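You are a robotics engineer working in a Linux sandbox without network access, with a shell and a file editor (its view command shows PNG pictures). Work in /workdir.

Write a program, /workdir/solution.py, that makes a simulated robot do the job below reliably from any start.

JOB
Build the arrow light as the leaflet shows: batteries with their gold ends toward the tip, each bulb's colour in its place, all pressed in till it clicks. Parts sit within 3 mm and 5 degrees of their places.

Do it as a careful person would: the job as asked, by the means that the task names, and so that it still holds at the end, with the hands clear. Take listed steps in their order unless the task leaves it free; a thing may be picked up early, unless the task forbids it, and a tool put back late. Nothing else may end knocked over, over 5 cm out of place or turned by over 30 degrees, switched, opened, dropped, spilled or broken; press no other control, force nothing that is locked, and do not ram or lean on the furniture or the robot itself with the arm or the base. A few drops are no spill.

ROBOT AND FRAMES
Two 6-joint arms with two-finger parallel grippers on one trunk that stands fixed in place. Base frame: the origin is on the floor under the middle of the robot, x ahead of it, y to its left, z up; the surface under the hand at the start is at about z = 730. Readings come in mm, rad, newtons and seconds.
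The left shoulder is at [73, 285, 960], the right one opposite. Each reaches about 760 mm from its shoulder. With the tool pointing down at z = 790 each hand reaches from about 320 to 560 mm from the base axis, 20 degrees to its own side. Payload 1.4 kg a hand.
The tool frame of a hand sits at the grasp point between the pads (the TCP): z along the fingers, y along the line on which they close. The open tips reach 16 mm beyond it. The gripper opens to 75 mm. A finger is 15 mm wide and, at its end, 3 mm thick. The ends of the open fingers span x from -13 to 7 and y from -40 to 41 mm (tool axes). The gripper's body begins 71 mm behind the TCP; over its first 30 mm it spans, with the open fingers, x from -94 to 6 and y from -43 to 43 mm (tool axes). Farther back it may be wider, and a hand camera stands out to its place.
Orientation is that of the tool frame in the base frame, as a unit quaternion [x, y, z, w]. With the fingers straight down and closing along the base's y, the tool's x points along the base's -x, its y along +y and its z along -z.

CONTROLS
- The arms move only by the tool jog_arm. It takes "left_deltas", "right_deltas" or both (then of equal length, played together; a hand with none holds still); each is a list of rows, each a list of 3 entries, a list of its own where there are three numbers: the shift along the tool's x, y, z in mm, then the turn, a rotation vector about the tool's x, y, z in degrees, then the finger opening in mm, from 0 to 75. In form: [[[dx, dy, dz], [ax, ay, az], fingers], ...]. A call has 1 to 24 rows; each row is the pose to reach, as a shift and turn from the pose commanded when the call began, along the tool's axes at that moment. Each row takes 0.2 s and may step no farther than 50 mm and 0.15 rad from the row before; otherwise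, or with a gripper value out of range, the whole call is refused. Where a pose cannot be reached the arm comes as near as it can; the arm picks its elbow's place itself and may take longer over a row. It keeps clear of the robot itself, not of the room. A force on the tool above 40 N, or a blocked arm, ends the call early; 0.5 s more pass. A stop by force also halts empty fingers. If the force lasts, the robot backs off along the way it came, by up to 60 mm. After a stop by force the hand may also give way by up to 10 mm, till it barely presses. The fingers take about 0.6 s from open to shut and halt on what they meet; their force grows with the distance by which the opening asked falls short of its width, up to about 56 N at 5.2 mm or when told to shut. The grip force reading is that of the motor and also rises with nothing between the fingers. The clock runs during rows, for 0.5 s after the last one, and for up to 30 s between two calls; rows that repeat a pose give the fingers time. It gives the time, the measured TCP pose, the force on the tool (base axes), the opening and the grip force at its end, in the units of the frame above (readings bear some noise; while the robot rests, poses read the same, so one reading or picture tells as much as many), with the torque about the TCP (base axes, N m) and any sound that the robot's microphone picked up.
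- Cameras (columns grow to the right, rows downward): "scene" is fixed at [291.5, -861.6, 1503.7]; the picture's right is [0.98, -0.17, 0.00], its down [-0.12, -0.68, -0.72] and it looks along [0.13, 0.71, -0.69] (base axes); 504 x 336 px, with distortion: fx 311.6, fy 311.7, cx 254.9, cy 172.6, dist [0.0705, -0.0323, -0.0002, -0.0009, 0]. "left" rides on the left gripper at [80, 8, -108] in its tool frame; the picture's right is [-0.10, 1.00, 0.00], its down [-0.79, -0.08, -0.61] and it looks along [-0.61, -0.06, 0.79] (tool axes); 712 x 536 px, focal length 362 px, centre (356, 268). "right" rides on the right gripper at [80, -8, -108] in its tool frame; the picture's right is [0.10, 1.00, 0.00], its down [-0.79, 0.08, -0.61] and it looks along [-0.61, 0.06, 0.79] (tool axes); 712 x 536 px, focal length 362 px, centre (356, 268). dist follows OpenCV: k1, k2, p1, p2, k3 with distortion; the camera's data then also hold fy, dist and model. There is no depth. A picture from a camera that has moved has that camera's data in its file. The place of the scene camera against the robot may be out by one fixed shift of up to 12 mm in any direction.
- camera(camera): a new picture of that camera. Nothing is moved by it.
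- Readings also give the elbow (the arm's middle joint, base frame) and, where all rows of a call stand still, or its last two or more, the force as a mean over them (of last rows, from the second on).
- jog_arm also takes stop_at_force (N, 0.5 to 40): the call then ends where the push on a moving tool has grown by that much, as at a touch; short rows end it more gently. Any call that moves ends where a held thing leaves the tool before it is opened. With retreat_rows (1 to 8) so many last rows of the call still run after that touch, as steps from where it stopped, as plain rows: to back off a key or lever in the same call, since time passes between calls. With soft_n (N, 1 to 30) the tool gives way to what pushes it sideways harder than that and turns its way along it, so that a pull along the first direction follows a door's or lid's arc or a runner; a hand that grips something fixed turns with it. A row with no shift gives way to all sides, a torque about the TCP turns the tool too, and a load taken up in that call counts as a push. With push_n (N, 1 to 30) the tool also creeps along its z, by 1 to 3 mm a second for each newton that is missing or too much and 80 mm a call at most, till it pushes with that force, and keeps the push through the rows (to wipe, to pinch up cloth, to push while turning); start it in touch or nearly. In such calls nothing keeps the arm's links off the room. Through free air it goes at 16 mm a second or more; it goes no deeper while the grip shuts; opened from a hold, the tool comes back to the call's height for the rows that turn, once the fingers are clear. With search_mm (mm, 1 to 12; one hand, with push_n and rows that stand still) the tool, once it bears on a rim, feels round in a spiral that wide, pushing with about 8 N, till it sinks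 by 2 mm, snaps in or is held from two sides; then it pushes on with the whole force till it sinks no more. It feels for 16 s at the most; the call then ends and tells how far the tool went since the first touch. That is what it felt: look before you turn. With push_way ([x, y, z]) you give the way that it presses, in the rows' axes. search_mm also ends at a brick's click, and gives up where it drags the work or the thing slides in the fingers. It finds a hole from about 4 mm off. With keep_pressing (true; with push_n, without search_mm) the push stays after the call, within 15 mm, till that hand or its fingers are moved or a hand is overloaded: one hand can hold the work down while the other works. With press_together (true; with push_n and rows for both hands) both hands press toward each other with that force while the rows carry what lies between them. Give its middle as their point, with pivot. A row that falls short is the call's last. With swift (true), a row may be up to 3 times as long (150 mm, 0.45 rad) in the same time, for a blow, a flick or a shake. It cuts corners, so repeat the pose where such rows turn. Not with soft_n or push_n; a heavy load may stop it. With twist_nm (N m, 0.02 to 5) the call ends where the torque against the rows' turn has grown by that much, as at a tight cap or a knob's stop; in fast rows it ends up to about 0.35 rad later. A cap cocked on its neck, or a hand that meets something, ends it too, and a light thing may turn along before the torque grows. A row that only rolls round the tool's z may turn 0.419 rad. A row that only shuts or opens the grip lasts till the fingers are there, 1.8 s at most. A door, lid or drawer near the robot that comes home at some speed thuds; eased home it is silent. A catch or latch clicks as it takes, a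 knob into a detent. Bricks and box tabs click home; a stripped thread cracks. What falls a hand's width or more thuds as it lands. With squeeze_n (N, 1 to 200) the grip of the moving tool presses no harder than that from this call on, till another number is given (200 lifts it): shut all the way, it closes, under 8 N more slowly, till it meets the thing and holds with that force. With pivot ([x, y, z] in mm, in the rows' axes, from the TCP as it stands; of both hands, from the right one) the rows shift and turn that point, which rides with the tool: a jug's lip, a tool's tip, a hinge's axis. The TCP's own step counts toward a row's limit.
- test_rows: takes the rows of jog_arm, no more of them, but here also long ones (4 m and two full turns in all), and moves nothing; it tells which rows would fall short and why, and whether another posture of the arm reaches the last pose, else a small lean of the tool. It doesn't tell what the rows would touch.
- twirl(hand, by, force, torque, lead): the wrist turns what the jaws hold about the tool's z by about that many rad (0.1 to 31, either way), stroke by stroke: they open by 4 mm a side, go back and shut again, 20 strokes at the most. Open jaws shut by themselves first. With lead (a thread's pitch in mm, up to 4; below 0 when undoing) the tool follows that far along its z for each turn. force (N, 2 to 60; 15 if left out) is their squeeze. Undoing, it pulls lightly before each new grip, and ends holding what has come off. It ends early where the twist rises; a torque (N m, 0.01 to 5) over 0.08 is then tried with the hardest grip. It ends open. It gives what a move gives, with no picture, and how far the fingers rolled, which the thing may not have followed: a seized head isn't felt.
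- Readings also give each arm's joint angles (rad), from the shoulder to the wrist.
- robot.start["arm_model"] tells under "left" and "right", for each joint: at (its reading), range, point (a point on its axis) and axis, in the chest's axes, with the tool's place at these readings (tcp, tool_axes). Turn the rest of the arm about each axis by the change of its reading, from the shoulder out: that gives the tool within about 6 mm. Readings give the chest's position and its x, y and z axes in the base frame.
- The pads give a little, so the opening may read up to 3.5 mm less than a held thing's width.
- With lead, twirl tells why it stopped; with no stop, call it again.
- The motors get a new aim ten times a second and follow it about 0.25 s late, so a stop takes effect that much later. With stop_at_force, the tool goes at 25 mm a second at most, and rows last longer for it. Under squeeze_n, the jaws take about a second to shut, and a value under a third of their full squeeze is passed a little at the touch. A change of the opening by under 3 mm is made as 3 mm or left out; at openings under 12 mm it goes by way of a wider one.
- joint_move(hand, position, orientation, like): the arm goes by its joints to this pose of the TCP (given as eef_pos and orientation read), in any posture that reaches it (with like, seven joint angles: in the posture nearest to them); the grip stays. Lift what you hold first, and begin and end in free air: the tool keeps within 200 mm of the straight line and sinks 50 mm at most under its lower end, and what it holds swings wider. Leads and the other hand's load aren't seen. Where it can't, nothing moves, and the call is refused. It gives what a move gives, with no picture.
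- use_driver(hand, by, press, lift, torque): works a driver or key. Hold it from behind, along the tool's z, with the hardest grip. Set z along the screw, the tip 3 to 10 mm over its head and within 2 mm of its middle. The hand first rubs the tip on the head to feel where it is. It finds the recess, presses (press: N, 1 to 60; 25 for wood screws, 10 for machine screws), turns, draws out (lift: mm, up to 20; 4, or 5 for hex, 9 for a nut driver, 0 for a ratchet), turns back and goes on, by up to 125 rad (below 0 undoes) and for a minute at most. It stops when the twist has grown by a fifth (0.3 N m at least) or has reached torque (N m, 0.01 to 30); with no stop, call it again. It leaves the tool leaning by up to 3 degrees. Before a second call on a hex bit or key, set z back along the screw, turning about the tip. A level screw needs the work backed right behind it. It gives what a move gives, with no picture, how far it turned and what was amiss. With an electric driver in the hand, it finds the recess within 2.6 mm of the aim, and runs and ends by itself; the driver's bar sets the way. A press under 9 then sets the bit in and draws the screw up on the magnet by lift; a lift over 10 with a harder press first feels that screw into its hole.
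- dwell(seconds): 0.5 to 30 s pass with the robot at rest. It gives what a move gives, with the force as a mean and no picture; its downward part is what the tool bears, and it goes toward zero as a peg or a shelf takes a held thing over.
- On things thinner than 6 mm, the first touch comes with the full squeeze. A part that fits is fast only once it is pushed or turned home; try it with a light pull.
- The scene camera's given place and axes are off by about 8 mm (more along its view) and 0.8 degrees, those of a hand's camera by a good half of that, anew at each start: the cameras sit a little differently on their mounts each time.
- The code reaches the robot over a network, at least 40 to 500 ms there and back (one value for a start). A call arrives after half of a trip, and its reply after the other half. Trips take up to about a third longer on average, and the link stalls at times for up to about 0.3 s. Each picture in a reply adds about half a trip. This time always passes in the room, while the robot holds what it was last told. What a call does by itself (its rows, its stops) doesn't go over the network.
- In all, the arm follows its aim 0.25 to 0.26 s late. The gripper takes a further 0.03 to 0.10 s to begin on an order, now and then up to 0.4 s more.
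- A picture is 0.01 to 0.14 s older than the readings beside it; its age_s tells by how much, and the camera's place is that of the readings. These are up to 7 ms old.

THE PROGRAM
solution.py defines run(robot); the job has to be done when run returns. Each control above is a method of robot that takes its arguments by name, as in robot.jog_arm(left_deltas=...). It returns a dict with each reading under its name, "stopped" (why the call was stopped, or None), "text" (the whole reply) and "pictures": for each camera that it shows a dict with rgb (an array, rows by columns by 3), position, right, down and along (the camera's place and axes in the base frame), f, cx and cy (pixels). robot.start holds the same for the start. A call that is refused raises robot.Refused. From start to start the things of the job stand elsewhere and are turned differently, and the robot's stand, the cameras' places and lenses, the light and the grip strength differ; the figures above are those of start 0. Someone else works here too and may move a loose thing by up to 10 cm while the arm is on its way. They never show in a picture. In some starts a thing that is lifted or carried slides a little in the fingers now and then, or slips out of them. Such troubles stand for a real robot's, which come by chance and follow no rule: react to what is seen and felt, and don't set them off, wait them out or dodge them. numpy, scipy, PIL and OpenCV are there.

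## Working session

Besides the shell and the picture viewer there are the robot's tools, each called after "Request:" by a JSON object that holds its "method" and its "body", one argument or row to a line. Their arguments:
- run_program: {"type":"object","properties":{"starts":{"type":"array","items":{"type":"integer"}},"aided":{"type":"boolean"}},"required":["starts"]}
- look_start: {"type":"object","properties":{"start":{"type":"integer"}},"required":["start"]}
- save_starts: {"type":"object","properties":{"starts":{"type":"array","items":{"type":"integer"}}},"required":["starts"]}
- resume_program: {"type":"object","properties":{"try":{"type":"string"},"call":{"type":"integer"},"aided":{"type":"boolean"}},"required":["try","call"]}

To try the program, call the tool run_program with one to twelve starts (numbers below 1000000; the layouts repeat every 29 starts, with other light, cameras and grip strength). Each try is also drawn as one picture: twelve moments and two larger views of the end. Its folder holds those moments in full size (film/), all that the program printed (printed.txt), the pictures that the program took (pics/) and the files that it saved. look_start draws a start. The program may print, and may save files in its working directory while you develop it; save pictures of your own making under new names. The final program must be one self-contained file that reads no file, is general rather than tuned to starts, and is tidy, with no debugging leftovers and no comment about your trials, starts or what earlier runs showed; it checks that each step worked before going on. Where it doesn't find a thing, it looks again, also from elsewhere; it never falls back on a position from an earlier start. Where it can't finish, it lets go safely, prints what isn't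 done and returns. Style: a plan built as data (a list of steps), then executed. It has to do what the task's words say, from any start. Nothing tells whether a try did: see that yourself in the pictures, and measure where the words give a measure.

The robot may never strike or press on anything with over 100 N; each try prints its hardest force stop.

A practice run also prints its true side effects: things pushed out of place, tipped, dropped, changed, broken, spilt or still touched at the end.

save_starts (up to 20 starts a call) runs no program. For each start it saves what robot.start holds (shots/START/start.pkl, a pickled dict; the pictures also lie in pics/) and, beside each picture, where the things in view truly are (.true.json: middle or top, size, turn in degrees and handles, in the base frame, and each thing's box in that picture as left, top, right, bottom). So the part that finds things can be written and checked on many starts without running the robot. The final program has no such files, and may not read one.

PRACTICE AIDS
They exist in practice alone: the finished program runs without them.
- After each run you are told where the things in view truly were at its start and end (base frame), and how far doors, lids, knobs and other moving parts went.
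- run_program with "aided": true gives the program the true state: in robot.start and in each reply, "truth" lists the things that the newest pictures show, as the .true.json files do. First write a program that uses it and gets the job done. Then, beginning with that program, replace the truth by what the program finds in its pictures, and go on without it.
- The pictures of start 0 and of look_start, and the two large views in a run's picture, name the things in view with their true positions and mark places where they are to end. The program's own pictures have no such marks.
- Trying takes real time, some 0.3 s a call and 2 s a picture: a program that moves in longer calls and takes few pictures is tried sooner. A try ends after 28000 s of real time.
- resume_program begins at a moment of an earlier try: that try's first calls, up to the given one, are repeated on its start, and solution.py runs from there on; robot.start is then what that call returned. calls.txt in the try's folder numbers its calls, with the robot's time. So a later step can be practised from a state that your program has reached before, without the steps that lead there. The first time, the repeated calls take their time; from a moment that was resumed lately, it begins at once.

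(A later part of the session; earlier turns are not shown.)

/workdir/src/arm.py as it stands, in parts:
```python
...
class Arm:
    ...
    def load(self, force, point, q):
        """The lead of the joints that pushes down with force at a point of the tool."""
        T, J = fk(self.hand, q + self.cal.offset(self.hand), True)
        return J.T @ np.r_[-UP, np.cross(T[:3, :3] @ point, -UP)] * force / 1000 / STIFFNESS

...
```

Request:
{"method": "run_program", "body": {
  "starts": [92,93,94,95,96,97,98,99,100,101,102,103],
  "aided": true
}}

```text
start 92: the program ran to its end; ended at 1525 s after 791 calls; force stops 0; side effects: none; picture: runs/046_start92/film.png
truly, at the start (base frame, mm): arrow light case middle [445.0, 3.0, 754.0], turned 171.0 degrees; teal arrow face middle [526.0, 302.0, 760.0], turned -95.0 degrees; white party plaque middle [494.0, -450.0, 746.0], turned 28.0 degrees; blue and gold battery middle [570.0, -186.0, 737.0], turned 168.0 degrees; blue and gold battery middle [540.0, -320.0, 750.0], turned -90.0 degrees; red push-in bulb middle [605.0, -291.0, 750.0], turned -102.0 degrees; yellow push-in bulb middle [375.0, -246.0, 743.0], turned 151.0 degrees; blue push-in bulb middle [363.0, -472.0, 741.0], turned 180.0 degrees; red push-in bulb middle [609.0, -453.0, 750.0], turned 146.0 degrees; yellow push-in bulb middle [389.0, -349.0, 743.0], turned -110.0 degrees; blue push-in bulb middle [474.0, -207.0, 750.0], turned 127.0 degrees; red push-in bulb middle [482.0, -263.0, 762.0], turned -90.0 degrees; yellow push-in bulb middle [657.0, -228.0, 741.0], turned 20.0 degrees; blue push-in bulb middle [579.0, -351.0, 750.0], turned 132.0 degrees; bulb board middle [510.0, -345.0, 741.0], turned -90.0 degrees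; arrow face board middle [526.0, 304.0, 740.0], turned -95.0 degrees
truly, at the end (base frame, mm): arrow light case middle [381.0, -24.0, 754.0], turned 108.0 degrees; teal arrow face middle [380.0, -24.0, 773.0], turned 109.0 degrees; white party plaque middle [401.0, -85.0, 775.0], turned 108.0 degrees; black switch knob middle [364.0, 26.0, 778.0], turned -101.0 degrees; red push-in bulb middle [448.0, -122.0, 781.0], turned -144.0 degrees; yellow push-in bulb middle [370.0, -96.0, 781.0], turned -171.0 degrees; blue push-in bulb middle [316.0, 7.0, 781.0], turned 63.0 degrees; red push-in bulb middle [354.0, -48.0, 781.0], turned 175.0 degrees; yellow push-in bulb middle [347.0, 76.0, 781.0], turned -159.0 degrees; blue push-in bulb middle [386.0, -143.0, 781.0], turned -151.0 degrees; red push-in bulb middle [414.0, 40.0, 781.0], turned 75.0 degrees; yellow push-in bulb middle [433.0, -75.0, 781.0], turned -61.0 degrees; blue push-in bulb middle [417.0, -27.0, 781.0], turned -161.0 degrees; yellow birthday t-shirt middle [300.0, 569.0, 758.0], its own corners (two of the hem, then the upper outer ends) [[237.0, 587.0, 732.0], [266.0, 500.0, 732.0], [296.0, 473.0, 731.0], [256.0, 651.0, 731.0]], the middle of its top edge [400.0, 548.0, 732.0], 20% lying open; arrow face board middle [526.0, 304.0, 740.0], turned -95.0 degrees; bulb board middle [510.0, -345.0, 741.0], turned -90.0 degrees
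review []
clicked 13 clock 1524.5 cpu 106

start 93: the program ran to its end; ended at 1677 s after 951 calls; force stops 1, the hardest at 40 N; side effects: none; picture: runs/046_start93/film.png
truly, at the start (base frame, mm): arrow light case middle [462.0, -81.0, 754.0], turned -10.0 degrees; teal arrow face middle [486.0, 252.0, 760.0], turned -99.0 degrees; white party plaque middle [540.0, -480.0, 746.0], turned -90.0 degrees; black switch knob middle [420.0, 392.0, 749.0], turned -99.0 degrees; blue and gold battery middle [617.0, -356.0, 746.0], turned -170.0 degrees; blue and gold battery middle [560.0, -271.0, 746.0], turned 135.0 degrees; red push-in bulb middle [608.0, -289.0, 750.0], turned -168.0 degrees; yellow push-in bulb middle [471.0, -539.0, 750.0], turned -139.0 degrees; blue push-in bulb middle [415.0, -581.0, 741.0], turned -74.0 degrees; red push-in bulb middle [420.0, -212.0, 743.0], turned 35.0 degrees; yellow push-in bulb middle [599.0, -417.0, 750.0], turned -2.0 degrees; blue push-in bulb middle [334.0, -384.0, 741.0], turned 21.0 degrees; red push-in bulb middle [710.0, -457.0, 741.0], turned 72.0 degrees; yellow push-in bulb middle [359.0, -454.0, 741.0], turned 178.0 degrees; blue push-in bulb middle [581.0, -483.0, 750.0], turned 110.0 degrees; bulb board middle [510.0, -395.0, 741.0], turned -90.0 degrees
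truly, at the end (base frame, mm): arrow light case middle [373.0, -4.0, 754.0], turned -36.0 degrees; teal arrow face middle [374.0, -4.0, 773.0], turned -37.0 degrees; white party plaque middle [322.0, 34.0, 775.0], turned -37.0 degrees; black switch knob middle [415.0, -35.0, 778.0], turned -91.0 degrees; red push-in bulb middle [261.0, 37.0, 781.0], turned -120.0 degrees; yellow push-in bulb middle [458.0, -66.0, 781.0], turned 124.0 degrees; blue push-in bulb middle [444.0, 9.0, 781.0], turned -51.0 degrees; red push-in bulb middle [381.0, 31.0, 781.0], turned -16.0 degrees; yellow push-in bulb middle [301.0, 8.0, 781.0], turned -140.0 degrees; blue push-in bulb middle [342.0, -22.0, 781.0], turned -28.0 degrees; red push-in bulb middle [382.0, -75.0, 781.0], turned -52.0 degrees; yellow push-in bulb middle [341.0, 61.0, 781.0], turned 99.0 degrees; blue push-in bulb middle [300.0, 91.0, 781.0], turned -135.0 degrees; yellow birthday t-shirt middle [300.0, 519.0, 758.0], its own corners (two of the hem, then the upper outer ends) [[237.0, 537.0, 732.0], [266.0, 450.0, 732.0], [296.0, 423.0, 731.0], [256.0, 601.0, 731.0]], the middle of its top edge [400.0, 498.0, 732.0], 20% lying open; arrow face board middle [487.0, 255.0, 740.0], turned -99.0 degrees
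face: stopped in row 17 (left hand): the held thing left the tool; the commanded pose is now the measured one
review []
clicked 13 clock 1677.4 cpu 127

start 94: the program ran to its end; ended at 1516 s after 886 calls; force stops 0; side effects: none; picture: runs/046_start94/film.png
truly, at the start (base frame, mm): arrow light case middle [500.0, 180.0, 754.0], turned -90.0 degrees; teal arrow face middle [490.0, 493.0, 760.0], turned -86.0 degrees; white party plaque middle [543.0, -231.0, 746.0], turned -89.0 degrees; black switch knob middle [393.0, 614.0, 749.0], turned -86.0 degrees; blue and gold battery middle [665.0, -86.0, 737.0], turned 43.0 degrees; blue and gold battery middle [571.0, 20.0, 737.0], turned 177.0 degrees; red push-in bulb middle [424.0, -334.0, 741.0], turned -81.0 degrees; yellow push-in bulb middle [472.0, 35.0, 741.0], turned 71.0 degrees; blue push-in bulb middle [485.0, -229.0, 762.0], turned -89.0 degrees; red push-in bulb middle [484.0, -119.0, 762.0], turned -89.0 degrees; yellow push-in bulb middle [593.0, -113.0, 750.0], turned -155.0 degrees; blue push-in bulb middle [398.0, -111.0, 750.0], turned 119.0 degrees; red push-in bulb middle [591.0, -209.0, 750.0], turned -61.0 degrees; yellow push-in bulb middle [387.0, -40.0, 743.0], turned -129.0 degrees; blue push-in bulb middle [585.0, -271.0, 750.0], turned 151.0 degrees; bulb board middle [512.0, -146.0, 741.0], turned -89.0 degrees
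truly, at the end (base frame, mm): arrow light case middle [324.0, 76.0, 754.0], turned 72.0 degrees; teal arrow face middle [324.0, 76.0, 773.0], turned 72.0 degrees; white party plaque middle [304.0, 15.0, 775.0], turned 72.0 degrees; black switch knob middle [340.0, 126.0, 778.0], turned -145.0 degrees; red push-in bulb middle [289.0, 72.0, 781.0], turned 3.0 degrees; yellow push-in bulb middle [336.0, 4.0, 781.0], turned 116.0 degrees; blue push-in bulb middle [258.0, -23.0, 781.0], turned 90.0 degrees; red push-in bulb middle [389.0, 107.0, 781.0], turned 7.0 degrees; yellow push-in bulb middle [356.0, 176.0, 781.0], turned -118.0 degrees; blue push-in bulb middle [290.0, 139.0, 781.0], turned 176.0 degrees; red push-in bulb middle [321.0, -43.0, 781.0], turned -60.0 degrees; yellow push-in bulb middle [273.0, 25.0, 781.0], turned -124.0 degrees; blue push-in bulb middle [352.0, 52.0, 781.0], turned -49.0 degrees; arrow face board middle [489.0, 495.0, 740.0], turned -86.0 degrees; bulb board middle [512.0, -146.0, 741.0], turned -89.0 degrees; yellow birthday t-shirt middle [300.0, 769.0, 758.0], its own corners (two of the hem, then the upper outer ends) [[237.0, 787.0, 732.0], [266.0, 700.0, 732.0], [296.0, 673.0, 731.0], [256.0, 851.0, 731.0]], the middle of its top edge [400.0, 748.0, 732.0], 20% lying open
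battery in the middle: the battery is not where it was
review []
clicked 13 clock 1515.7 cpu 128

start 95: the program ran to its end; ended at 1416 s after 857 calls; force stops 1, the hardest at 40 N; side effects: none; picture: runs/046_start95/film.png
truly, at the start (base frame, mm): arrow light case middle [413.0, -64.0, 754.0], turned 161.0 degrees; teal arrow face middle [496.0, 261.0, 760.0], turned -89.0 degrees; white party plaque middle [540.0, -480.0, 746.0], turned -90.0 degrees; black switch knob middle [406.0, 388.0, 749.0], turned -89.0 degrees; blue and gold battery middle [511.0, -340.0, 746.0], turned 17.0 degrees; blue and gold battery middle [359.0, -485.0, 737.0], turned -139.0 degrees; red push-in bulb middle [603.0, -392.0, 750.0], turned 150.0 degrees; yellow push-in bulb middle [598.0, -504.0, 750.0], turned -175.0 degrees; blue push-in bulb middle [496.0, -261.0, 750.0], turned -12.0 degrees; red push-in bulb middle [592.0, -337.0, 750.0], turned -51.0 degrees; yellow push-in bulb middle [474.0, -547.0, 744.0], turned -148.0 degrees; blue push-in bulb middle [416.0, -234.0, 743.0], turned 61.0 degrees; red push-in bulb middle [657.0, -280.0, 741.0], turned -7.0 degrees; yellow push-in bulb middle [386.0, -323.0, 741.0], turned 60.0 degrees; blue push-in bulb middle [348.0, -383.0, 741.0], turned -87.0 degrees; bulb board middle [510.0, -395.0, 741.0], turned -90.0 degrees
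truly, at the end (base frame, mm): arrow light case middle [413.0, -64.0, 754.0], turned 119.0 degrees; teal arrow face middle [413.0, -64.0, 773.0], turned 119.0 degrees; white party plaque middle [445.0, -120.0, 775.0], turned 119.0 degrees; black switch knob middle [388.0, -19.0, 778.0], turned -100.0 degrees; red push-in bulb middle [392.0, -93.0, 781.0], turned -148.0 degrees; yellow push-in bulb middle [474.0, -105.0, 781.0], turned -123.0 degrees; blue push-in bulb middle [449.0, -61.0, 781.0], turned -119.0 degrees; red push-in bulb middle [498.0, -148.0, 781.0], turned 134.0 degrees; yellow push-in bulb middle [362.0, 28.0, 781.0], turned -110.0 degrees; blue push-in bulb middle [344.0, -46.0, 781.0], turned 173.0 degrees; red push-in bulb middle [435.0, 4.0, 781.0], turned 144.0 degrees; yellow push-in bulb middle [416.0, -137.0, 781.0], turned -150.0 degrees; blue push-in bulb middle [440.0, -181.0, 781.0], turned 34.0 degrees; yellow birthday t-shirt middle [300.0, 519.0, 758.0], its own corners (two of the hem, then the upper outer ends) [[237.0, 537.0, 732.0], [266.0, 450.0, 732.0], [296.0, 423.0, 731.0], [256.0, 601.0, 731.0]], the middle of its top edge [400.0, 498.0, 732.0], 20% lying open; arrow face board middle [496.0, 265.0, 740.0], turned -89.0 degrees; bulb board middle [515.0, -395.0, 741.0], turned -93.0 degrees
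battery at the tail: the battery at the tail does not click
review []
clicked 13 clock 1416.1 cpu 99

start 96: the program ran to its end; ended at 1422 s after 784 calls; force stops 0; side effects: none; picture: runs/046_start96/film.png
truly, at the start (base frame, mm): arrow light case middle [474.0, -51.0, 754.0], turned -1.0 degrees; teal arrow face middle [484.0, 296.0, 760.0], turned -100.0 degrees; white party plaque middle [540.0, -430.0, 746.0], turned -90.0 degrees; black switch knob middle [420.0, 437.0, 749.0], turned -100.0 degrees; blue and gold battery middle [507.0, -195.0, 745.0], turned -91.0 degrees; blue and gold battery middle [596.0, -437.0, 746.0], turned 150.0 degrees; red push-in bulb middle [430.0, -455.0, 762.0], turned -90.0 degrees; yellow push-in bulb middle [534.0, -163.0, 743.0], turned 54.0 degrees; blue push-in bulb middle [364.0, -194.0, 741.0], turned -169.0 degrees; red push-in bulb middle [635.0, -374.0, 741.0], turned -59.0 degrees; yellow push-in bulb middle [576.0, -519.0, 741.0], turned -150.0 degrees; blue push-in bulb middle [585.0, -252.0, 750.0], turned 42.0 degrees; red push-in bulb middle [397.0, -378.0, 750.0], turned 108.0 degrees; yellow push-in bulb middle [589.0, -301.0, 750.0], turned 145.0 degrees; blue push-in bulb middle [490.0, -501.0, 743.0], turned -37.0 degrees; arrow face board middle [485.0, 299.0, 740.0], turned -100.0 degrees
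truly, at the end (base frame, mm): arrow light case middle [370.0, -2.0, 754.0], turned -36.0 degrees; teal arrow face middle [370.0, -2.0, 773.0], turned -35.0 degrees; white party plaque middle [317.0, 35.0, 775.0], turned -35.0 degrees; black switch knob middle [412.0, -33.0, 778.0], turned -170.0 degrees; red push-in bulb middle [380.0, -73.0, 781.0], turned -55.0 degrees; yellow push-in bulb middle [298.0, 9.0, 781.0], turned 59.0 degrees; blue push-in bulb middle [339.0, -21.0, 781.0], turned -13.0 degrees; red push-in bulb middle [377.0, 33.0, 781.0], turned -59.0 degrees; yellow push-in bulb middle [455.0, -63.0, 781.0], turned 164.0 degrees; blue push-in bulb middle [440.0, 11.0, 781.0], turned 158.0 degrees; red push-in bulb middle [257.0, 38.0, 781.0], turned -133.0 degrees; yellow push-in bulb middle [336.0, 62.0, 781.0], turned -153.0 degrees; blue push-in bulb middle [296.0, 91.0, 781.0], turned -117.0 degrees; yellow birthday t-shirt middle [300.0, 569.0, 758.0], its own corners (two of the hem, then the upper outer ends) [[237.0, 587.0, 732.0], [266.0, 500.0, 732.0], [296.0, 473.0, 731.0], [256.0, 651.0, 731.0]], the middle of its top edge [400.0, 548.0, 732.0], 20% lying open; arrow face board middle [484.0, 299.0, 740.0], turned -100.0 degrees; bulb board middle [510.0, -345.0, 741.0], turned -90.0 degrees
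review []
clicked 13 clock 1421.7 cpu 91

start 97: the program ran to its end; ended at 1527 s after 835 calls; force stops 0; side effects: none; picture: runs/046_start97/film.png
truly, at the start (base frame, mm): arrow light case middle [556.0, -63.0, 754.0], turned -91.0 degrees; teal arrow face middle [533.0, 246.0, 760.0], turned -90.0 degrees; white party plaque middle [652.0, -395.0, 746.0], turned -109.0 degrees; blue and gold battery middle [563.0, -404.0, 746.0], turned -179.0 degrees; blue and gold battery middle [433.0, -493.0, 737.0], turned 72.0 degrees; red push-in bulb middle [565.0, -472.0, 750.0], turned -127.0 degrees; yellow push-in bulb middle [553.0, -526.0, 750.0], turned 176.0 degrees; blue push-in bulb middle [639.0, -501.0, 750.0], turned -110.0 degrees; red push-in bulb middle [532.0, -368.0, 762.0], turned -90.0 degrees; yellow push-in bulb middle [419.0, -248.0, 741.0], turned 179.0 degrees; blue push-in bulb middle [480.0, -340.0, 762.0], turned -90.0 degrees; red push-in bulb middle [515.0, -272.0, 750.0], turned 19.0 degrees; yellow push-in bulb middle [633.0, -577.0, 741.0], turned -62.0 degrees; blue push-in bulb middle [648.0, -250.0, 750.0], turned -10.0 degrees; arrow face board middle [533.0, 249.0, 740.0], turned -90.0 degrees; bulb board middle [560.0, -395.0, 741.0], turned -90.0 degrees
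truly, at the end (base frame, mm): arrow light case middle [372.0, 23.0, 754.0], turned -49.0 degrees; teal arrow face middle [372.0, 23.0, 773.0], turned -49.0 degrees; white party plaque middle [330.0, 71.0, 775.0], turned -49.0 degrees; black switch knob middle [406.0, -17.0, 778.0], turned 44.0 degrees; red push-in bulb middle [271.0, 87.0, 781.0], turned -101.0 degrees; yellow push-in bulb middle [441.0, -57.0, 781.0], turned -150.0 degrees; blue push-in bulb middle [321.0, 130.0, 781.0], turned -96.0 degrees; red push-in bulb middle [387.0, 55.0, 781.0], turned 31.0 degrees; yellow push-in bulb middle [304.0, 49.0, 781.0], turned -75.0 degrees; blue push-in bulb middle [337.0, 12.0, 781.0], turned -124.0 degrees; red push-in bulb middle [365.0, -49.0, 781.0], turned -112.0 degrees; yellow push-in bulb middle [354.0, 93.0, 781.0], turned -44.0 degrees; blue push-in bulb middle [444.0, 20.0, 781.0], turned -176.0 degrees; yellow birthday t-shirt middle [350.0, 519.0, 758.0], its own corners (two of the hem, then the upper outer ends) [[287.0, 537.0, 732.0], [316.0, 450.0, 732.0], [346.0, 423.0, 731.0], [306.0, 601.0, 731.0]], the middle of its top edge [450.0, 498.0, 732.0], 20% lying open; arrow face board middle [533.0, 249.0, 740.0], turned -90.0 degrees
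plaque: no way to take the plaque
review []
clicked 13 clock 1527.0 cpu 109

start 98: the program ran to its end; ended at 1458 s after 835 calls; force stops 0; side effects: none; picture: runs/046_start98/film.png
truly, at the start (base frame, mm): arrow light case middle [501.0, -8.0, 754.0], turned 179.0 degrees; teal arrow face middle [572.0, 293.0, 760.0], turned -86.0 degrees; white party plaque middle [610.0, -499.0, 743.0], turned -177.0 degrees; black switch knob middle [475.0, 413.0, 749.0], turned -86.0 degrees; blue and gold battery middle [570.0, -410.0, 746.0], turned 81.0 degrees; blue and gold battery middle [660.0, -448.0, 746.0], turned -22.0 degrees; red push-in bulb middle [499.0, -569.0, 741.0], turned 110.0 degrees; yellow push-in bulb middle [632.0, -159.0, 741.0], turned -9.0 degrees; blue push-in bulb middle [532.0, -428.0, 762.0], turned -90.0 degrees; red push-in bulb middle [495.0, -117.0, 741.0], turned -63.0 degrees; yellow push-in bulb middle [641.0, -357.0, 750.0], turned -110.0 degrees; blue push-in bulb middle [441.0, -353.0, 743.0], turned -58.0 degrees; red push-in bulb middle [506.0, -190.0, 744.0], turned 159.0 degrees; yellow push-in bulb middle [417.0, -406.0, 741.0], turned 94.0 degrees; blue push-in bulb middle [586.0, -279.0, 750.0], turned 114.0 degrees; arrow face board middle [572.0, 295.0, 740.0], turned -86.0 degrees
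truly, at the end (base frame, mm): arrow light case middle [387.0, -35.0, 754.0], turned 96.0 degrees; teal arrow face middle [387.0, -35.0, 773.0], turned 96.0 degrees; white party plaque middle [394.0, -99.0, 775.0], turned 96.0 degrees; black switch knob middle [382.0, 18.0, 778.0], turned -92.0 degrees; red push-in bulb middle [434.0, 20.0, 781.0], turned -37.0 degrees; yellow push-in bulb middle [361.0, -102.0, 781.0], turned 131.0 degrees; blue push-in bulb middle [366.0, -152.0, 781.0], turned -83.0 degrees; red push-in bulb middle [432.0, -145.0, 781.0], turned -90.0 degrees; yellow push-in bulb middle [427.0, -95.0, 781.0], turned 168.0 degrees; blue push-in bulb middle [422.0, -46.0, 781.0], turned -175.0 degrees; red push-in bulb middle [356.0, -52.0, 781.0], turned 176.0 degrees; yellow push-in bulb middle [377.0, 70.0, 781.0], turned 140.0 degrees; blue push-in bulb middle [331.0, 9.0, 781.0], turned -71.0 degrees; yellow birthday t-shirt middle [350.0, 569.0, 758.0], its own corners (two of the hem, then the upper outer ends) [[287.0, 587.0, 732.0], [316.0, 500.0, 732.0], [346.0, 473.0, 731.0], [306.0, 651.0, 731.0]], the middle of its top edge [450.0, 548.0, 732.0], 20% lying open; arrow face board middle [572.0, 295.0, 740.0], turned -85.0 degrees
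review []
clicked 13 clock 1457.7 cpu 99

start 99: the program ran to its end; ended at 1576 s after 882 calls; force stops 0; side effects: none; picture: runs/046_start99/film.png
truly, at the start (base frame, mm): arrow light case middle [500.0, 80.0, 754.0], turned -90.0 degrees; teal arrow face middle [494.0, 406.0, 760.0], turned -94.0 degrees; white party plaque middle [629.0, -309.0, 744.0], turned -121.0 degrees; black switch knob middle [416.0, 540.0, 749.0], turned -94.0 degrees; blue and gold battery middle [534.0, -326.0, 746.0], turned -33.0 degrees; blue and gold battery middle [629.0, -222.0, 744.0], turned 175.0 degrees; red push-in bulb middle [592.0, -168.0, 750.0], turned 111.0 degrees; yellow push-in bulb middle [377.0, -150.0, 741.0], turned -150.0 degrees; blue push-in bulb middle [543.0, -57.0, 741.0], turned 33.0 degrees; red push-in bulb middle [533.0, -397.0, 744.0], turned -16.0 degrees; yellow push-in bulb middle [468.0, -369.0, 750.0], turned 32.0 degrees; blue push-in bulb middle [430.0, -190.0, 762.0], turned -90.0 degrees; red push-in bulb middle [487.0, -109.0, 750.0], turned 96.0 degrees; yellow push-in bulb middle [388.0, -89.0, 743.0], turned 136.0 degrees; blue push-in bulb middle [400.0, -274.0, 750.0], turned 155.0 degrees; arrow face board middle [494.0, 408.0, 740.0], turned -94.0 degrees
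truly, at the end (base frame, mm): arrow light case middle [344.0, -21.0, 754.0], turned 61.0 degrees; teal arrow face middle [345.0, -21.0, 773.0], turned 61.0 degrees; white party plaque middle [313.0, -77.0, 775.0], turned 61.0 degrees; black switch knob middle [370.0, 25.0, 778.0], turned -94.0 degrees; red push-in bulb middle [317.0, -137.0, 781.0], turned -48.0 degrees; yellow push-in bulb middle [341.0, -93.0, 781.0], turned 88.0 degrees; blue push-in bulb middle [323.0, 48.0, 781.0], turned 136.0 degrees; red push-in bulb middle [414.0, -3.0, 781.0], turned 135.0 degrees; yellow push-in bulb middle [284.0, -61.0, 781.0], turned -64.0 degrees; blue push-in bulb middle [259.0, -105.0, 781.0], turned -42.0 degrees; red push-in bulb middle [308.0, -17.0, 781.0], turned -67.0 degrees; yellow push-in bulb middle [396.0, 71.0, 781.0], turned -140.0 degrees; blue push-in bulb middle [366.0, -50.0, 781.0], turned 151.0 degrees; yellow birthday t-shirt middle [300.0, 669.0, 758.0], its own corners (two of the hem, then the upper outer ends) [[237.0, 687.0, 732.0], [266.0, 600.0, 732.0], [296.0, 573.0, 731.0], [256.0, 751.0, 731.0]], the middle of its top edge [400.0, 648.0, 732.0], 20% lying open; arrow face board middle [494.0, 408.0, 740.0], turned -94.0 degrees; bulb board middle [510.0, -245.0, 741.0], turned -90.0 degrees
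red bulb at the neck: the red cannot go in as it is held
review []
clicked 13 clock 1576.2 cpu 119

start 100: the program ran to its end; ended at 1363 s after 744 calls; force stops 0; side effects: none; picture: runs/046_start100/film.png
truly, at the start (base frame, mm): arrow light case middle [433.0, -44.0, 754.0], turned 15.0 degrees; teal arrow face middle [518.0, 259.0, 760.0], turned -88.0 degrees; white party plaque middle [518.0, -551.0, 745.0], turned 87.0 degrees; black switch knob middle [425.0, 384.0, 749.0], turned -88.0 degrees; blue and gold battery middle [603.0, -290.0, 746.0], turned 119.0 degrees; blue and gold battery middle [385.0, -555.0, 737.0], turned -14.0 degrees; red push-in bulb middle [430.0, -505.0, 762.0], turned -90.0 degrees; yellow push-in bulb middle [430.0, -285.0, 762.0], turned -90.0 degrees; blue push-in bulb middle [593.0, -471.0, 750.0], turned -10.0 degrees; red push-in bulb middle [695.0, -357.0, 741.0], turned -164.0 degrees; yellow push-in bulb middle [582.0, -365.0, 750.0], turned -32.0 degrees; blue push-in bulb middle [367.0, -368.0, 741.0], turned 154.0 degrees; red push-in bulb middle [482.0, -313.0, 762.0], turned -90.0 degrees; yellow push-in bulb middle [442.0, -576.0, 741.0], turned -61.0 degrees; blue push-in bulb middle [430.0, -450.0, 762.0], turned -90.0 degrees; bulb board middle [510.0, -395.0, 741.0], turned -90.0 degrees
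truly, at the end (base frame, mm): arrow light case middle [371.0, 0.0, 754.0], turned -36.0 degrees; teal arrow face middle [371.0, 1.0, 773.0], turned -36.0 degrees; white party plaque middle [319.0, 39.0, 775.0], turned -36.0 degrees; black switch knob middle [413.0, -30.0, 778.0], turned 175.0 degrees; red push-in bulb middle [258.0, 41.0, 781.0], turned 79.0 degrees; yellow push-in bulb middle [299.0, 11.0, 781.0], turned 43.0 degrees; blue push-in bulb middle [297.0, 94.0, 781.0], turned -138.0 degrees; red push-in bulb middle [378.0, 36.0, 781.0], turned -39.0 degrees; yellow push-in bulb middle [337.0, 65.0, 781.0], turned -121.0 degrees; blue push-in bulb middle [441.0, 14.0, 781.0], turned -52.0 degrees; red push-in bulb middle [380.0, -71.0, 781.0], turned -54.0 degrees; yellow push-in bulb middle [456.0, -61.0, 781.0], turned -94.0 degrees; blue push-in bulb middle [339.0, -18.0, 781.0], turned 49.0 degrees; yellow birthday t-shirt middle [300.0, 519.0, 758.0], its own corners (two of the hem, then the upper outer ends) [[237.0, 537.0, 732.0], [266.0, 450.0, 732.0], [296.0, 423.0, 731.0], [256.0, 601.0, 731.0]], the middle of its top edge [400.0, 498.0, 732.0], 20% lying open; arrow face board middle [518.0, 262.0, 740.0], turned -88.0 degrees
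review []
clicked 13 clock 1363.3 cpu 108

start 101: the program ran to its end; ended at 1592 s after 863 calls; force stops 0; side effects: none; picture: runs/046_start101/film.png
truly, at the start (base frame, mm): arrow light case middle [547.0, 41.0, 754.0], turned -88.0 degrees; teal arrow face middle [560.0, 352.0, 760.0], turned -90.0 degrees; white party plaque middle [641.0, -329.0, 746.0], turned 178.0 degrees; black switch knob middle [472.0, 480.0, 749.0], turned -90.0 degrees; blue and gold battery middle [554.0, -469.0, 737.0], turned -39.0 degrees; blue and gold battery middle [634.0, -258.0, 746.0], turned 142.0 degrees; red push-in bulb middle [438.0, -447.0, 741.0], turned -113.0 degrees; yellow push-in bulb middle [521.0, -155.0, 750.0], turned -47.0 degrees; blue push-in bulb middle [554.0, -375.0, 752.0], turned 167.0 degrees; red push-in bulb middle [701.0, -353.0, 741.0], turned -24.0 degrees; yellow push-in bulb middle [722.0, -217.0, 743.0], turned 174.0 degrees; blue push-in bulb middle [448.0, -269.0, 750.0], turned 154.0 degrees; red push-in bulb middle [418.0, -99.0, 741.0], turned -30.0 degrees; yellow push-in bulb middle [643.0, -450.0, 743.0], turned -30.0 degrees; blue push-in bulb middle [480.0, -350.0, 762.0], turned -90.0 degrees; bulb board middle [560.0, -295.0, 741.0], turned -90.0 degrees
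truly, at the end (base frame, mm): arrow light case middle [367.0, 40.0, 754.0], turned -36.0 degrees; teal arrow face middle [366.0, 40.0, 773.0], turned -36.0 degrees; white party plaque middle [314.0, 79.0, 775.0], turned -36.0 degrees; black switch knob middle [409.0, 9.0, 778.0], turned -84.0 degrees; red push-in bulb middle [376.0, -31.0, 781.0], turned -78.0 degrees; yellow push-in bulb middle [452.0, -22.0, 781.0], turned -135.0 degrees; blue push-in bulb middle [438.0, 53.0, 781.0], turned 160.0 degrees; red push-in bulb middle [375.0, 75.0, 781.0], turned 108.0 degrees; yellow push-in bulb middle [334.0, 105.0, 781.0], turned -31.0 degrees; blue push-in bulb middle [294.0, 134.0, 781.0], turned -149.0 degrees; red push-in bulb middle [255.0, 81.0, 781.0], turned -50.0 degrees; yellow push-in bulb middle [295.0, 52.0, 781.0], turned 173.0 degrees; blue push-in bulb middle [336.0, 22.0, 781.0], turned 46.0 degrees; yellow birthday t-shirt middle [350.0, 619.0, 758.0], its own corners (two of the hem, then the upper outer ends) [[287.0, 637.0, 732.0], [316.0, 550.0, 732.0], [346.0, 523.0, 731.0], [306.0, 701.0, 731.0]], the middle of its top edge [450.0, 598.0, 732.0], 20% lying open; arrow face board middle [560.0, 355.0, 740.0], turned -90.0 degrees; bulb board middle [560.0, -295.0, 741.0], turned -90.0 degrees
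battery at the tail: stopped in row 6 (right hand): the held thing left the tool; the commanded pose is now the measured one
review []
clicked 13 clock 1591.6 cpu 107

start 102: the program ran to its end; ended at 1409 s after 782 calls; force stops 0; side effects: none; picture: runs/046_start102/film.png
truly, at the start (base frame, mm): arrow light case middle [492.0, -15.0, 754.0], turned 1.0 degrees; teal arrow face middle [477.0, 288.0, 760.0], turned -104.0 degrees; white party plaque middle [436.0, -506.0, 744.0], turned 134.0 degrees; black switch knob middle [423.0, 433.0, 749.0], turned -104.0 degrees; blue and gold battery middle [403.0, -304.0, 746.0], turned 143.0 degrees; blue and gold battery middle [616.0, -334.0, 746.0], turned -20.0 degrees; red push-in bulb middle [635.0, -371.0, 743.0], turned 30.0 degrees; yellow push-in bulb middle [402.0, -202.0, 750.0], turned 124.0 degrees; blue push-in bulb middle [519.0, -420.0, 750.0], turned 24.0 degrees; red push-in bulb middle [482.0, -318.0, 762.0], turned -90.0 degrees; yellow push-in bulb middle [590.0, -476.0, 750.0], turned -108.0 degrees; blue push-in bulb middle [611.0, -240.0, 750.0], turned -71.0 degrees; red push-in bulb middle [541.0, -173.0, 741.0], turned 104.0 degrees; yellow push-in bulb middle [367.0, -339.0, 741.0], turned -147.0 degrees; blue push-in bulb middle [472.0, -136.0, 741.0], turned -131.0 degrees; arrow face board middle [478.0, 290.0, 740.0], turned -104.0 degrees
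truly, at the end (base frame, mm): arrow light case middle [386.0, -19.0, 754.0], turned -24.0 degrees; teal arrow face middle [386.0, -19.0, 773.0], turned -24.0 degrees; white party plaque middle [327.0, 7.0, 775.0], turned -24.0 degrees; black switch knob middle [434.0, -40.0, 778.0], turned 166.0 degrees; red push-in bulb middle [411.0, -87.0, 781.0], turned 90.0 degrees; yellow push-in bulb middle [341.0, 37.0, 781.0], turned -118.0 degrees; blue push-in bulb middle [295.0, 58.0, 781.0], turned -116.0 degrees; red push-in bulb middle [387.0, 17.0, 781.0], turned -107.0 degrees; yellow push-in bulb middle [483.0, -62.0, 781.0], turned -116.0 degrees; blue push-in bulb middle [453.0, 9.0, 781.0], turned 78.0 degrees; red push-in bulb middle [268.0, -3.0, 781.0], turned -73.0 degrees; yellow push-in bulb middle [314.0, -23.0, 781.0], turned 98.0 degrees; blue push-in bulb middle [360.0, -43.0, 781.0], turned 121.0 degrees; yellow birthday t-shirt middle [300.0, 569.0, 758.0], its own corners (two of the hem, then the upper outer ends) [[237.0, 587.0, 732.0], [266.0, 500.0, 732.0], [296.0, 473.0, 731.0], [256.0, 651.0, 731.0]], the middle of its top edge [400.0, 548.0, 732.0], 20% lying open; arrow face board middle [478.0, 290.0, 740.0], turned -104.0 degrees; bulb board middle [510.0, -345.0, 741.0], turned -90.0 degrees
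review []
clicked 13 clock 1408.6 cpu 101

start 103: the program ran to its end; ended at 1820 s after 904 calls; force stops 0; side effects: none; picture: runs/046_start103/film.png
truly, at the start (base frame, mm): arrow light case middle [450.0, -10.0, 754.0], turned -4.0 degrees; teal arrow face middle [469.0, 283.0, 760.0], turned -101.0 degrees; white party plaque middle [540.0, -430.0, 746.0], turned -90.0 degrees; black switch knob middle [408.0, 425.0, 749.0], turned -101.0 degrees; blue and gold battery middle [631.0, -335.0, 743.0], turned -175.0 degrees; blue and gold battery middle [402.0, -343.0, 746.0], turned 38.0 degrees; red push-in bulb middle [501.0, -229.0, 750.0], turned -27.0 degrees; yellow push-in bulb middle [550.0, -214.0, 750.0], turned -83.0 degrees; blue push-in bulb middle [364.0, -509.0, 741.0], turned -116.0 degrees; red push-in bulb middle [485.0, -501.0, 743.0], turned 3.0 degrees; yellow push-in bulb middle [596.0, -472.0, 750.0], turned 110.0 degrees; blue push-in bulb middle [597.0, -403.0, 750.0], turned -64.0 degrees; red push-in bulb middle [603.0, -260.0, 750.0], turned 93.0 degrees; yellow push-in bulb middle [355.0, -279.0, 741.0], turned 121.0 degrees; blue push-in bulb middle [383.0, -198.0, 743.0], turned 162.0 degrees; arrow face board middle [469.0, 285.0, 740.0], turned -101.0 degrees
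truly, at the end (base frame, mm): arrow light case middle [371.0, -19.0, 754.0], turned -35.0 degrees; teal arrow face middle [372.0, -19.0, 773.0], turned -35.0 degrees; white party plaque middle [319.0, 19.0, 775.0], turned -36.0 degrees; black switch knob middle [414.0, -49.0, 778.0], turned -171.0 degrees; red push-in bulb middle [259.0, 21.0, 781.0], turned -111.0 degrees; yellow push-in bulb middle [338.0, 45.0, 781.0], turned -144.0 degrees; blue push-in bulb middle [442.0, -5.0, 781.0], turned -50.0 degrees; red push-in bulb middle [382.0, -90.0, 781.0], turned 17.0 degrees; yellow push-in bulb middle [300.0, -8.0, 781.0], turned -118.0 degrees; blue push-in bulb middle [297.0, 74.0, 781.0], turned -119.0 degrees; red push-in bulb middle [379.0, 16.0, 781.0], turned -130.0 degrees; yellow push-in bulb middle [457.0, -80.0, 781.0], turned -168.0 degrees; blue push-in bulb middle [340.0, -37.0, 781.0], turned -99.0 degrees; yellow birthday t-shirt middle [300.0, 569.0, 758.0], its own corners (two of the hem, then the upper outer ends) [[237.0, 587.0, 732.0], [266.0, 500.0, 732.0], [296.0, 473.0, 731.0], [256.0, 651.0, 731.0]], the middle of its top edge [400.0, 548.0, 732.0], 20% lying open; arrow face board middle [469.0, 285.0, 740.0], turned -101.0 degrees; bulb board middle [510.0, -345.0, 741.0], turned -90.0 degrees
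review []
clicked 13 clock 1819.4 cpu 106
```

```bash
cd /workdir; ls runs/046_start93 | grep -v '^c[0-9]*.pkl' ; ls runs/046_start93/film | head -20; for s in 93 95; do echo "== $s"; grep -n -B12 -A8 "STOP.*force\|STOP.*N" runs/046_start$s/trace.txt | cut -c1-220 | head -80; done
```

```text
calls.txt
film
film.png
log.pkl
pics
printed.txt
solution.py
trace.txt
00_0s.png
01_52s.png
02_114s.png
03_188s.png
04_265s.png
05_412s.png
06_576s.png
07_832s.png
08_981s.png
09_1209s.png
10_1414s.png
11_1677s.png
== 93
706- 819  1480 look r [] 
707- 819  1480 feel w24.2 [-0.1 -0.1  4.4] z[-0.67, -0.0, -0.74] x[-0.74, 0.05, 0.67] err[-1.4  0.  -1.1]
708- 819  1480 miss [-0.4 -1.9 -0.6] turn [-0.   0.2  0. ]
709- 822  1485 press_home hard 0
710- 826  1490 look r ['case'] (371.4,-3.9,-36.4) err[-1.6  0.1  0. ] dyaw-0.4
711- 826  1490 shows True err[-1.2 -0.5 -1.5]
712- 829  1495 reach [ 0.7 -1.5 -2.1] F-1.2
713- 831  1498 height_over 1.6 F[ 0.2 -0.2  9.4]
714- 832  1499 height_over 2.2 F[ 0.1  0.  16.2]
715- 833  1501 height_over 0.9 F[ 0.4 -1.3 17.5]
716- 834  1502 height_over 0.7 F[ 0.1 -2.2 21.5]
717- 835  1502    # heard: snap
718: 835  1502    # STOP stopped in row 1 (right hand): the force on the tool passed its limit at 40 N (the readings are from after the stop); the commanded pose is now the measured one
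719- 837  1505 press_home clicked True
720- 840  1508 look r ['case'] (371.0,-3.8,-36.4) err[-2.   0.2  0. ] dyaw-0.4
721- 840  1508 shows True err[-1.5 -0.2 -0.5]
722- 840  1508 ======== 13 blue bulb at the neck cpu 120
723- 843  1513 look r ['board'] 
724- 843  1513 inspect blue [ 328.2 -376.1  743.1] ax[-0.48, 0.84, 0.26] flat=True s30 err[-1.5  0.4 -0.3]
725- 846  1518 look r ['board'] 
726- 846  1518 close_on right blue [ 328.1 -376.1  743. ] ax[-0.48, 0.84, 0.26] flat=True s30 err[-1.6  0.3 -0.4] tool [ 327.3 -374.7  749.1] lean-33 roll0 yaw120 cost 6.1 hold (0, 0, 0) 25.7
== 95
610- 714  1192 look r ['case'] (413.2,-63.5,118.8) err[0.2 0.5 0. ] dyaw-0.2
611- 714  1192 feel w25.5 [-3.2  0.4  8.6] z[-0.67, -0.11, -0.73] x[-0.74, 0.14, 0.66] err[ 1.3 -0.1 -0.8]
612- 714  1192 miss [ 0.9 -1.  -0.3] turn [-0.5 -0.5  0. ]
613- 717  1197 press_home hard 0
614- 721  1202 look r ['board', 'case'] (413.8,-64.1,118.9) err[ 0.8 -0.1  0. ] dyaw-0.1
615- 721  1202 shows True err[-0.8 -0.3 -1.5]
616- 722  1204 reach [0.7 0.9 0.9] F1.8
617- 724  1207 height_over 2.1 F[ 0.8 -0.1  5.4]
618- 725  1208 height_over 2.6 F[ 0.  -0.1 10.7]
619- 726  1210 height_over 3.4 F[-1.2  0.2 17.3]
620- 727  1211 height_over 2.8 F[-1.2  0.  20.3]
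621- 728  1212    # heard: snap
622: 728  1212    # STOP stopped in row 2 (right hand): the force on the tool passed its limit at 40 N (the readings are from after the stop); the commanded pose is now the measured one
623- 730  1214 press_home clicked True
624- 733  1217 look r ['board', 'case'] (414.1,-64.3,118.8) err[ 1.1 -0.3  0. ] dyaw-0.2
625- 733  1217 shows True err[ 0.3  0.5 -0.5]
626- 733  1217 ======== 13 blue bulb at the neck cpu 89
627- 736  1219 look r ['board'] 
628- 736  1219 inspect blue [ 498.7 -257.5  751.1] ax[-0.85, -0.4, 0.35] flat=False s36 err[-0.7  0.1 -2. ]
629- 740  1228 look r ['board', 'case'] (413.7,-63.7,118.8) err[0.7 0.3 0. ] dyaw-0.2
630- 740  1228 close_on right blue [ 499.6 -257.   751.7] ax[-0.85, -0.4, 0.35] flat=False s36 err[ 0.2  0.5 -1.4] tool [ 497.3 -258.1  757.5] lean5 roll0 yaw25 cost 0.8 hold (0, 0, 0) 25.7
```

```bash
cd /workdir && sed -n 60,115p src/dev.py | cut -c1-260; python3 - <<'PY'
import pickle
log,views=pickle.load(open('/workdir/runs/046_start93/log.pkl','rb'))
for n,name,k,r in log:
    if name=='camera' and r.get('truth'):
        b=[t for t in r['truth'] if 'battery' in t['name']]
        if b: last=(n,b)
print(last)
PY
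```

```text
        def new(s, *a, **k):
            if before: R.say(name, before(s, *a, **k))
            r = old(s, *a, **k)
            if after: R.say(name, after(s, r, *a, **k))
            return r
        setattr(cls, name, new)
    def looked(s, v):
        R.views.append(dict(n=R.n, hand=v.hand, q=v.q, camera=v.camera, tool=v.tool, white=s.sight.white[v.hand], width=s.arm.width, mount=s.cal.mount(v.hand), found=set(v.found), truth=R.truth,
                            things={k: s.cal.thing(k) for k in s.cal.height}, held=s.held and (s.held.part.kind, s.held.G), closed=s.sight.closed))
        return f'{v.hand[0]} {sorted(v.found)} ' + (f3(s.case) + ' ' + terr(R, 'case', s.case) if 'case' in v.found else '')
    wrap(Job, 'look', looked)
    wrap(Job, 'survey', lambda s, r: f'{ {k: f3(s.cal.thing(k)) for k in s.cal.height} }\n' + '\n'.join('        ' + fp(p) for p in s.loose))
    wrap(Job, 'inspect', lambda s, r, p: f'{fp(r)} {terr(R, r.kind, r.T)}' if r else f'NONE at {fp(p)}')
    wrap(Job, 'close_on', lambda s, r, p, g: f'width {s.arm.width:.1f} G {fg(s.held)}', lambda s, p, g: f'{s.arm.hand} {fp(p)} {terr(R, p.kind, p.T)} tool {ft(g.tool)} cost {g.cost:.1f} hold {g.hold.point} {g.hold.width}')
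    wrap(Job, 'feel', lambda s, r, v, **k: f'w{s.arm.width:.1f} {fg(s.held)} {terr(R, s.held.part.kind, v.tool @ s.held.G)}')
    wrap(Job, 'move_case', None, lambda s, g: f'{f3(s.case)} -> {f3(g)}')
    wrap(Job, 'set_aside', lambda s, r, *a: fp(s.loose[-1]), lambda s, *a: '')
    wrap(Job, 'lower', lambda s, r, st, t, se: f'h{r:.1f} off{(s.arm.pose - t)[:2, 3]} F{s.arm.force} search {se}', lambda s, st, t, se: ft(t))
    wrap(Job, 'miss', lambda s, r, st: f'{r[0]} turn {r[1]}')
    wrap(Job, 'neighbour_in_the_way', None, lambda s, p: fp(p))
    wrap(Job, 'disown', None, lambda s, st: st.name)
    wrap(Job, 'height_over', lambda s, r, t: f'{r:.1f} F{s.arm.force}')
    wrap(Job, 'shows', lambda s, r, v, st: f'{r} {terr(R, st.kind, s.case @ st.seat)}')
    wrap(Job, 'press_home', lambda s, r, st, h: f'clicked {st in s.clicked}', lambda s, st, h: f'hard {len(h)}')
    wrap(Job, 'recover', None, lambda s: f'held {bool(s.held)} width {s.arm.width:.1f}')
    wrap(Job, 'drop_it', None, lambda s: '')
    wrap(Job, 'find_case', None, lambda s: '')
    wrap(Arm, 'reach', lambda s, r, T, st: f'{(s.pose - T)[:3, 3]} F{s.force[2]:.1f}')
    wrap(Arm, 'push', None, lambda s, *a, **k: f'{a} {k}')
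    old = Job.attempt
    def attempt(s, step, again):
        R.fails = R.fails * again + again
        if R.fails > 5 or R.clock > 2300: raise Lost('development limit')
        try: return old(s, step, again)
        except Failed as e:
            R.say('FAILED', e, [f'{f.name}:{f.lineno}' for f in traceback.extract_tb(e.__traceback__)][1:]); raise
    Job.attempt = attempt
def run(robot):
    R = Log(robot); instrument(R); cfg = {}
    if os.path.exists('/workdir/cfg.py'): exec(open('/workdir/cfg.py').read(), cfg)
    first, last = 0, cfg.get('last', 99)
    if cfg.get('resume') and robot.start['clock'] > 1:
        job = restore(cfg['resume'], R); first = int(cfg['resume'].split('/c')[-1].split('.')[0])
        for a in job.arms.values(): a.sure = False; a.take(robot.start)
    else: job = Job(R)
    try:
        for i, step in list(enumerate(PLAN))[first:last + 1]:
            dump(job, R, f'c{i}.pkl'); R.say(f'======== {i} {step.name} cpu {time.process_time():.0f}')
            ok = job.do(step); R.save()
            if not ok: print('GAVE UP', step.name); break
        else: dump(job, R, f'c{i + 1}.pkl')
        print('review', [s.name for s in job.review()] if job.placed else None)
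        job.finish(); print('clicked', len(job.clicked), 'clock', R.clock, 'cpu', round(time.process_time()))
    except Exception:
        R.say(traceback.format_exc()); print(traceback.format_exc()[-600:])
    finally: R.save()
(947, [{'name': 'blue and gold battery', 'centre': [298.0, 52.0, 751.0], 'size': [50.0, 14.0, 14.0], 'yaw': -36.0, 'tilt': 152, 'foot_top_z': [742.0, 761.0]}, {'name': 'blue and gold battery', 'centre': [344.0, 17.0, 751.0], 'size': [50.0, 14.0, 14.0], 'yaw': -36.0, 'tilt': 64, 'foot_top_z': [742.0, 761.0]}])
```

```bash
cd /workdir && cat > chk.py <<'PY'
import pickle,sys,glob,numpy as np
SE={'red':[(-114.5,-33),(-14.5,33),(49.5,-52)],'yellow':[(-64.5,33),(-64.5,-33),(105.5,0)],'blue':[(-114.5,33),(-14.5,-33),(49.5,52)],'black switch':[(52.5,0)],'white party':[(-64.5,0)],'blue and gold':[(-93.5,0),(-35.5,0)],'teal':[(0,0)]}
for d in sorted(glob.glob(f'/workdir/runs/{sys.argv[1]}_start*')):
    log,views=pickle.load(open(d+'/log.pkl','rb'))
    res={}
    for n,name,k,r in log:
        T=r.get('truth') or []
        c=[t for t in T if 'light case' in t['name']]
        b=[t for t in T if 'battery' in t['name']]
        if name=='camera' and c and len(b)==2:
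            c=c[0];a=np.radians(c['yaw']);R=np.array([[np.cos(a),np.sin(a)],[-np.sin(a),np.cos(a)]])
            res=(n,[(np.round(R@(np.array(t['centre'][:2])-c['centre'][:2]),1).tolist(),t['centre'][2],(t['yaw']-c['yaw']+180)%360-180) for t in b])
    print(d[-8:],res)
PY
python3 chk.py 046
```

```text
start100 (740, [([-93.8, -0.2], 751.0, 0.0), ([-35.8, -0.1], 751.0, 0.0)])
start101 (859, [([-93.0, 0.4], 751.0, 0.0), ([-35.8, -0.1], 751.0, 0.0)])
start102 (778, [([-93.1, 0.1], 751.0, 0.0), ([-34.9, -0.2], 751.0, 0.0)])
start103 (900, [([-35.8, 0.6], 751.0, 0.0), ([-93.2, 0.6], 751.0, -2.0)])
_start92 (787, [([-35.7, 0.0], 751.0, 1.0), ([-93.6, -0.1], 751.0, 1.0)])
_start93 (947, [([-93.6, 1.2], 751.0, 0.0), ([-35.8, -0.1], 751.0, 0.0)])
_start94 (882, [([-35.4, -1.0], 751.0, 1.0), ([-93.3, -0.9], 751.0, 1.0)])
_start95 (300, [([-93.1, -1.0], 751.0, 0.0), ([-35.8, -0.7], 751.0, 0.0)])
_start96 (252, [([-94.0, -1.6], 751.0, 1.0), ([-35.2, -0.9], 751.0, 1.0)])
_start97 (831, [([-93.5, -0.9], 751.0, 0.0), ([-35.4, -1.1], 751.0, 1.0)])
_start98 (831, [([-93.5, -0.2], 751.0, -1.0), ([-35.2, -0.3], 751.0, 0.0)])
_start99 (878, [([-93.1, 1.0], 751.0, 1.0), ([-35.4, -0.2], 751.0, 0.0)])
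```

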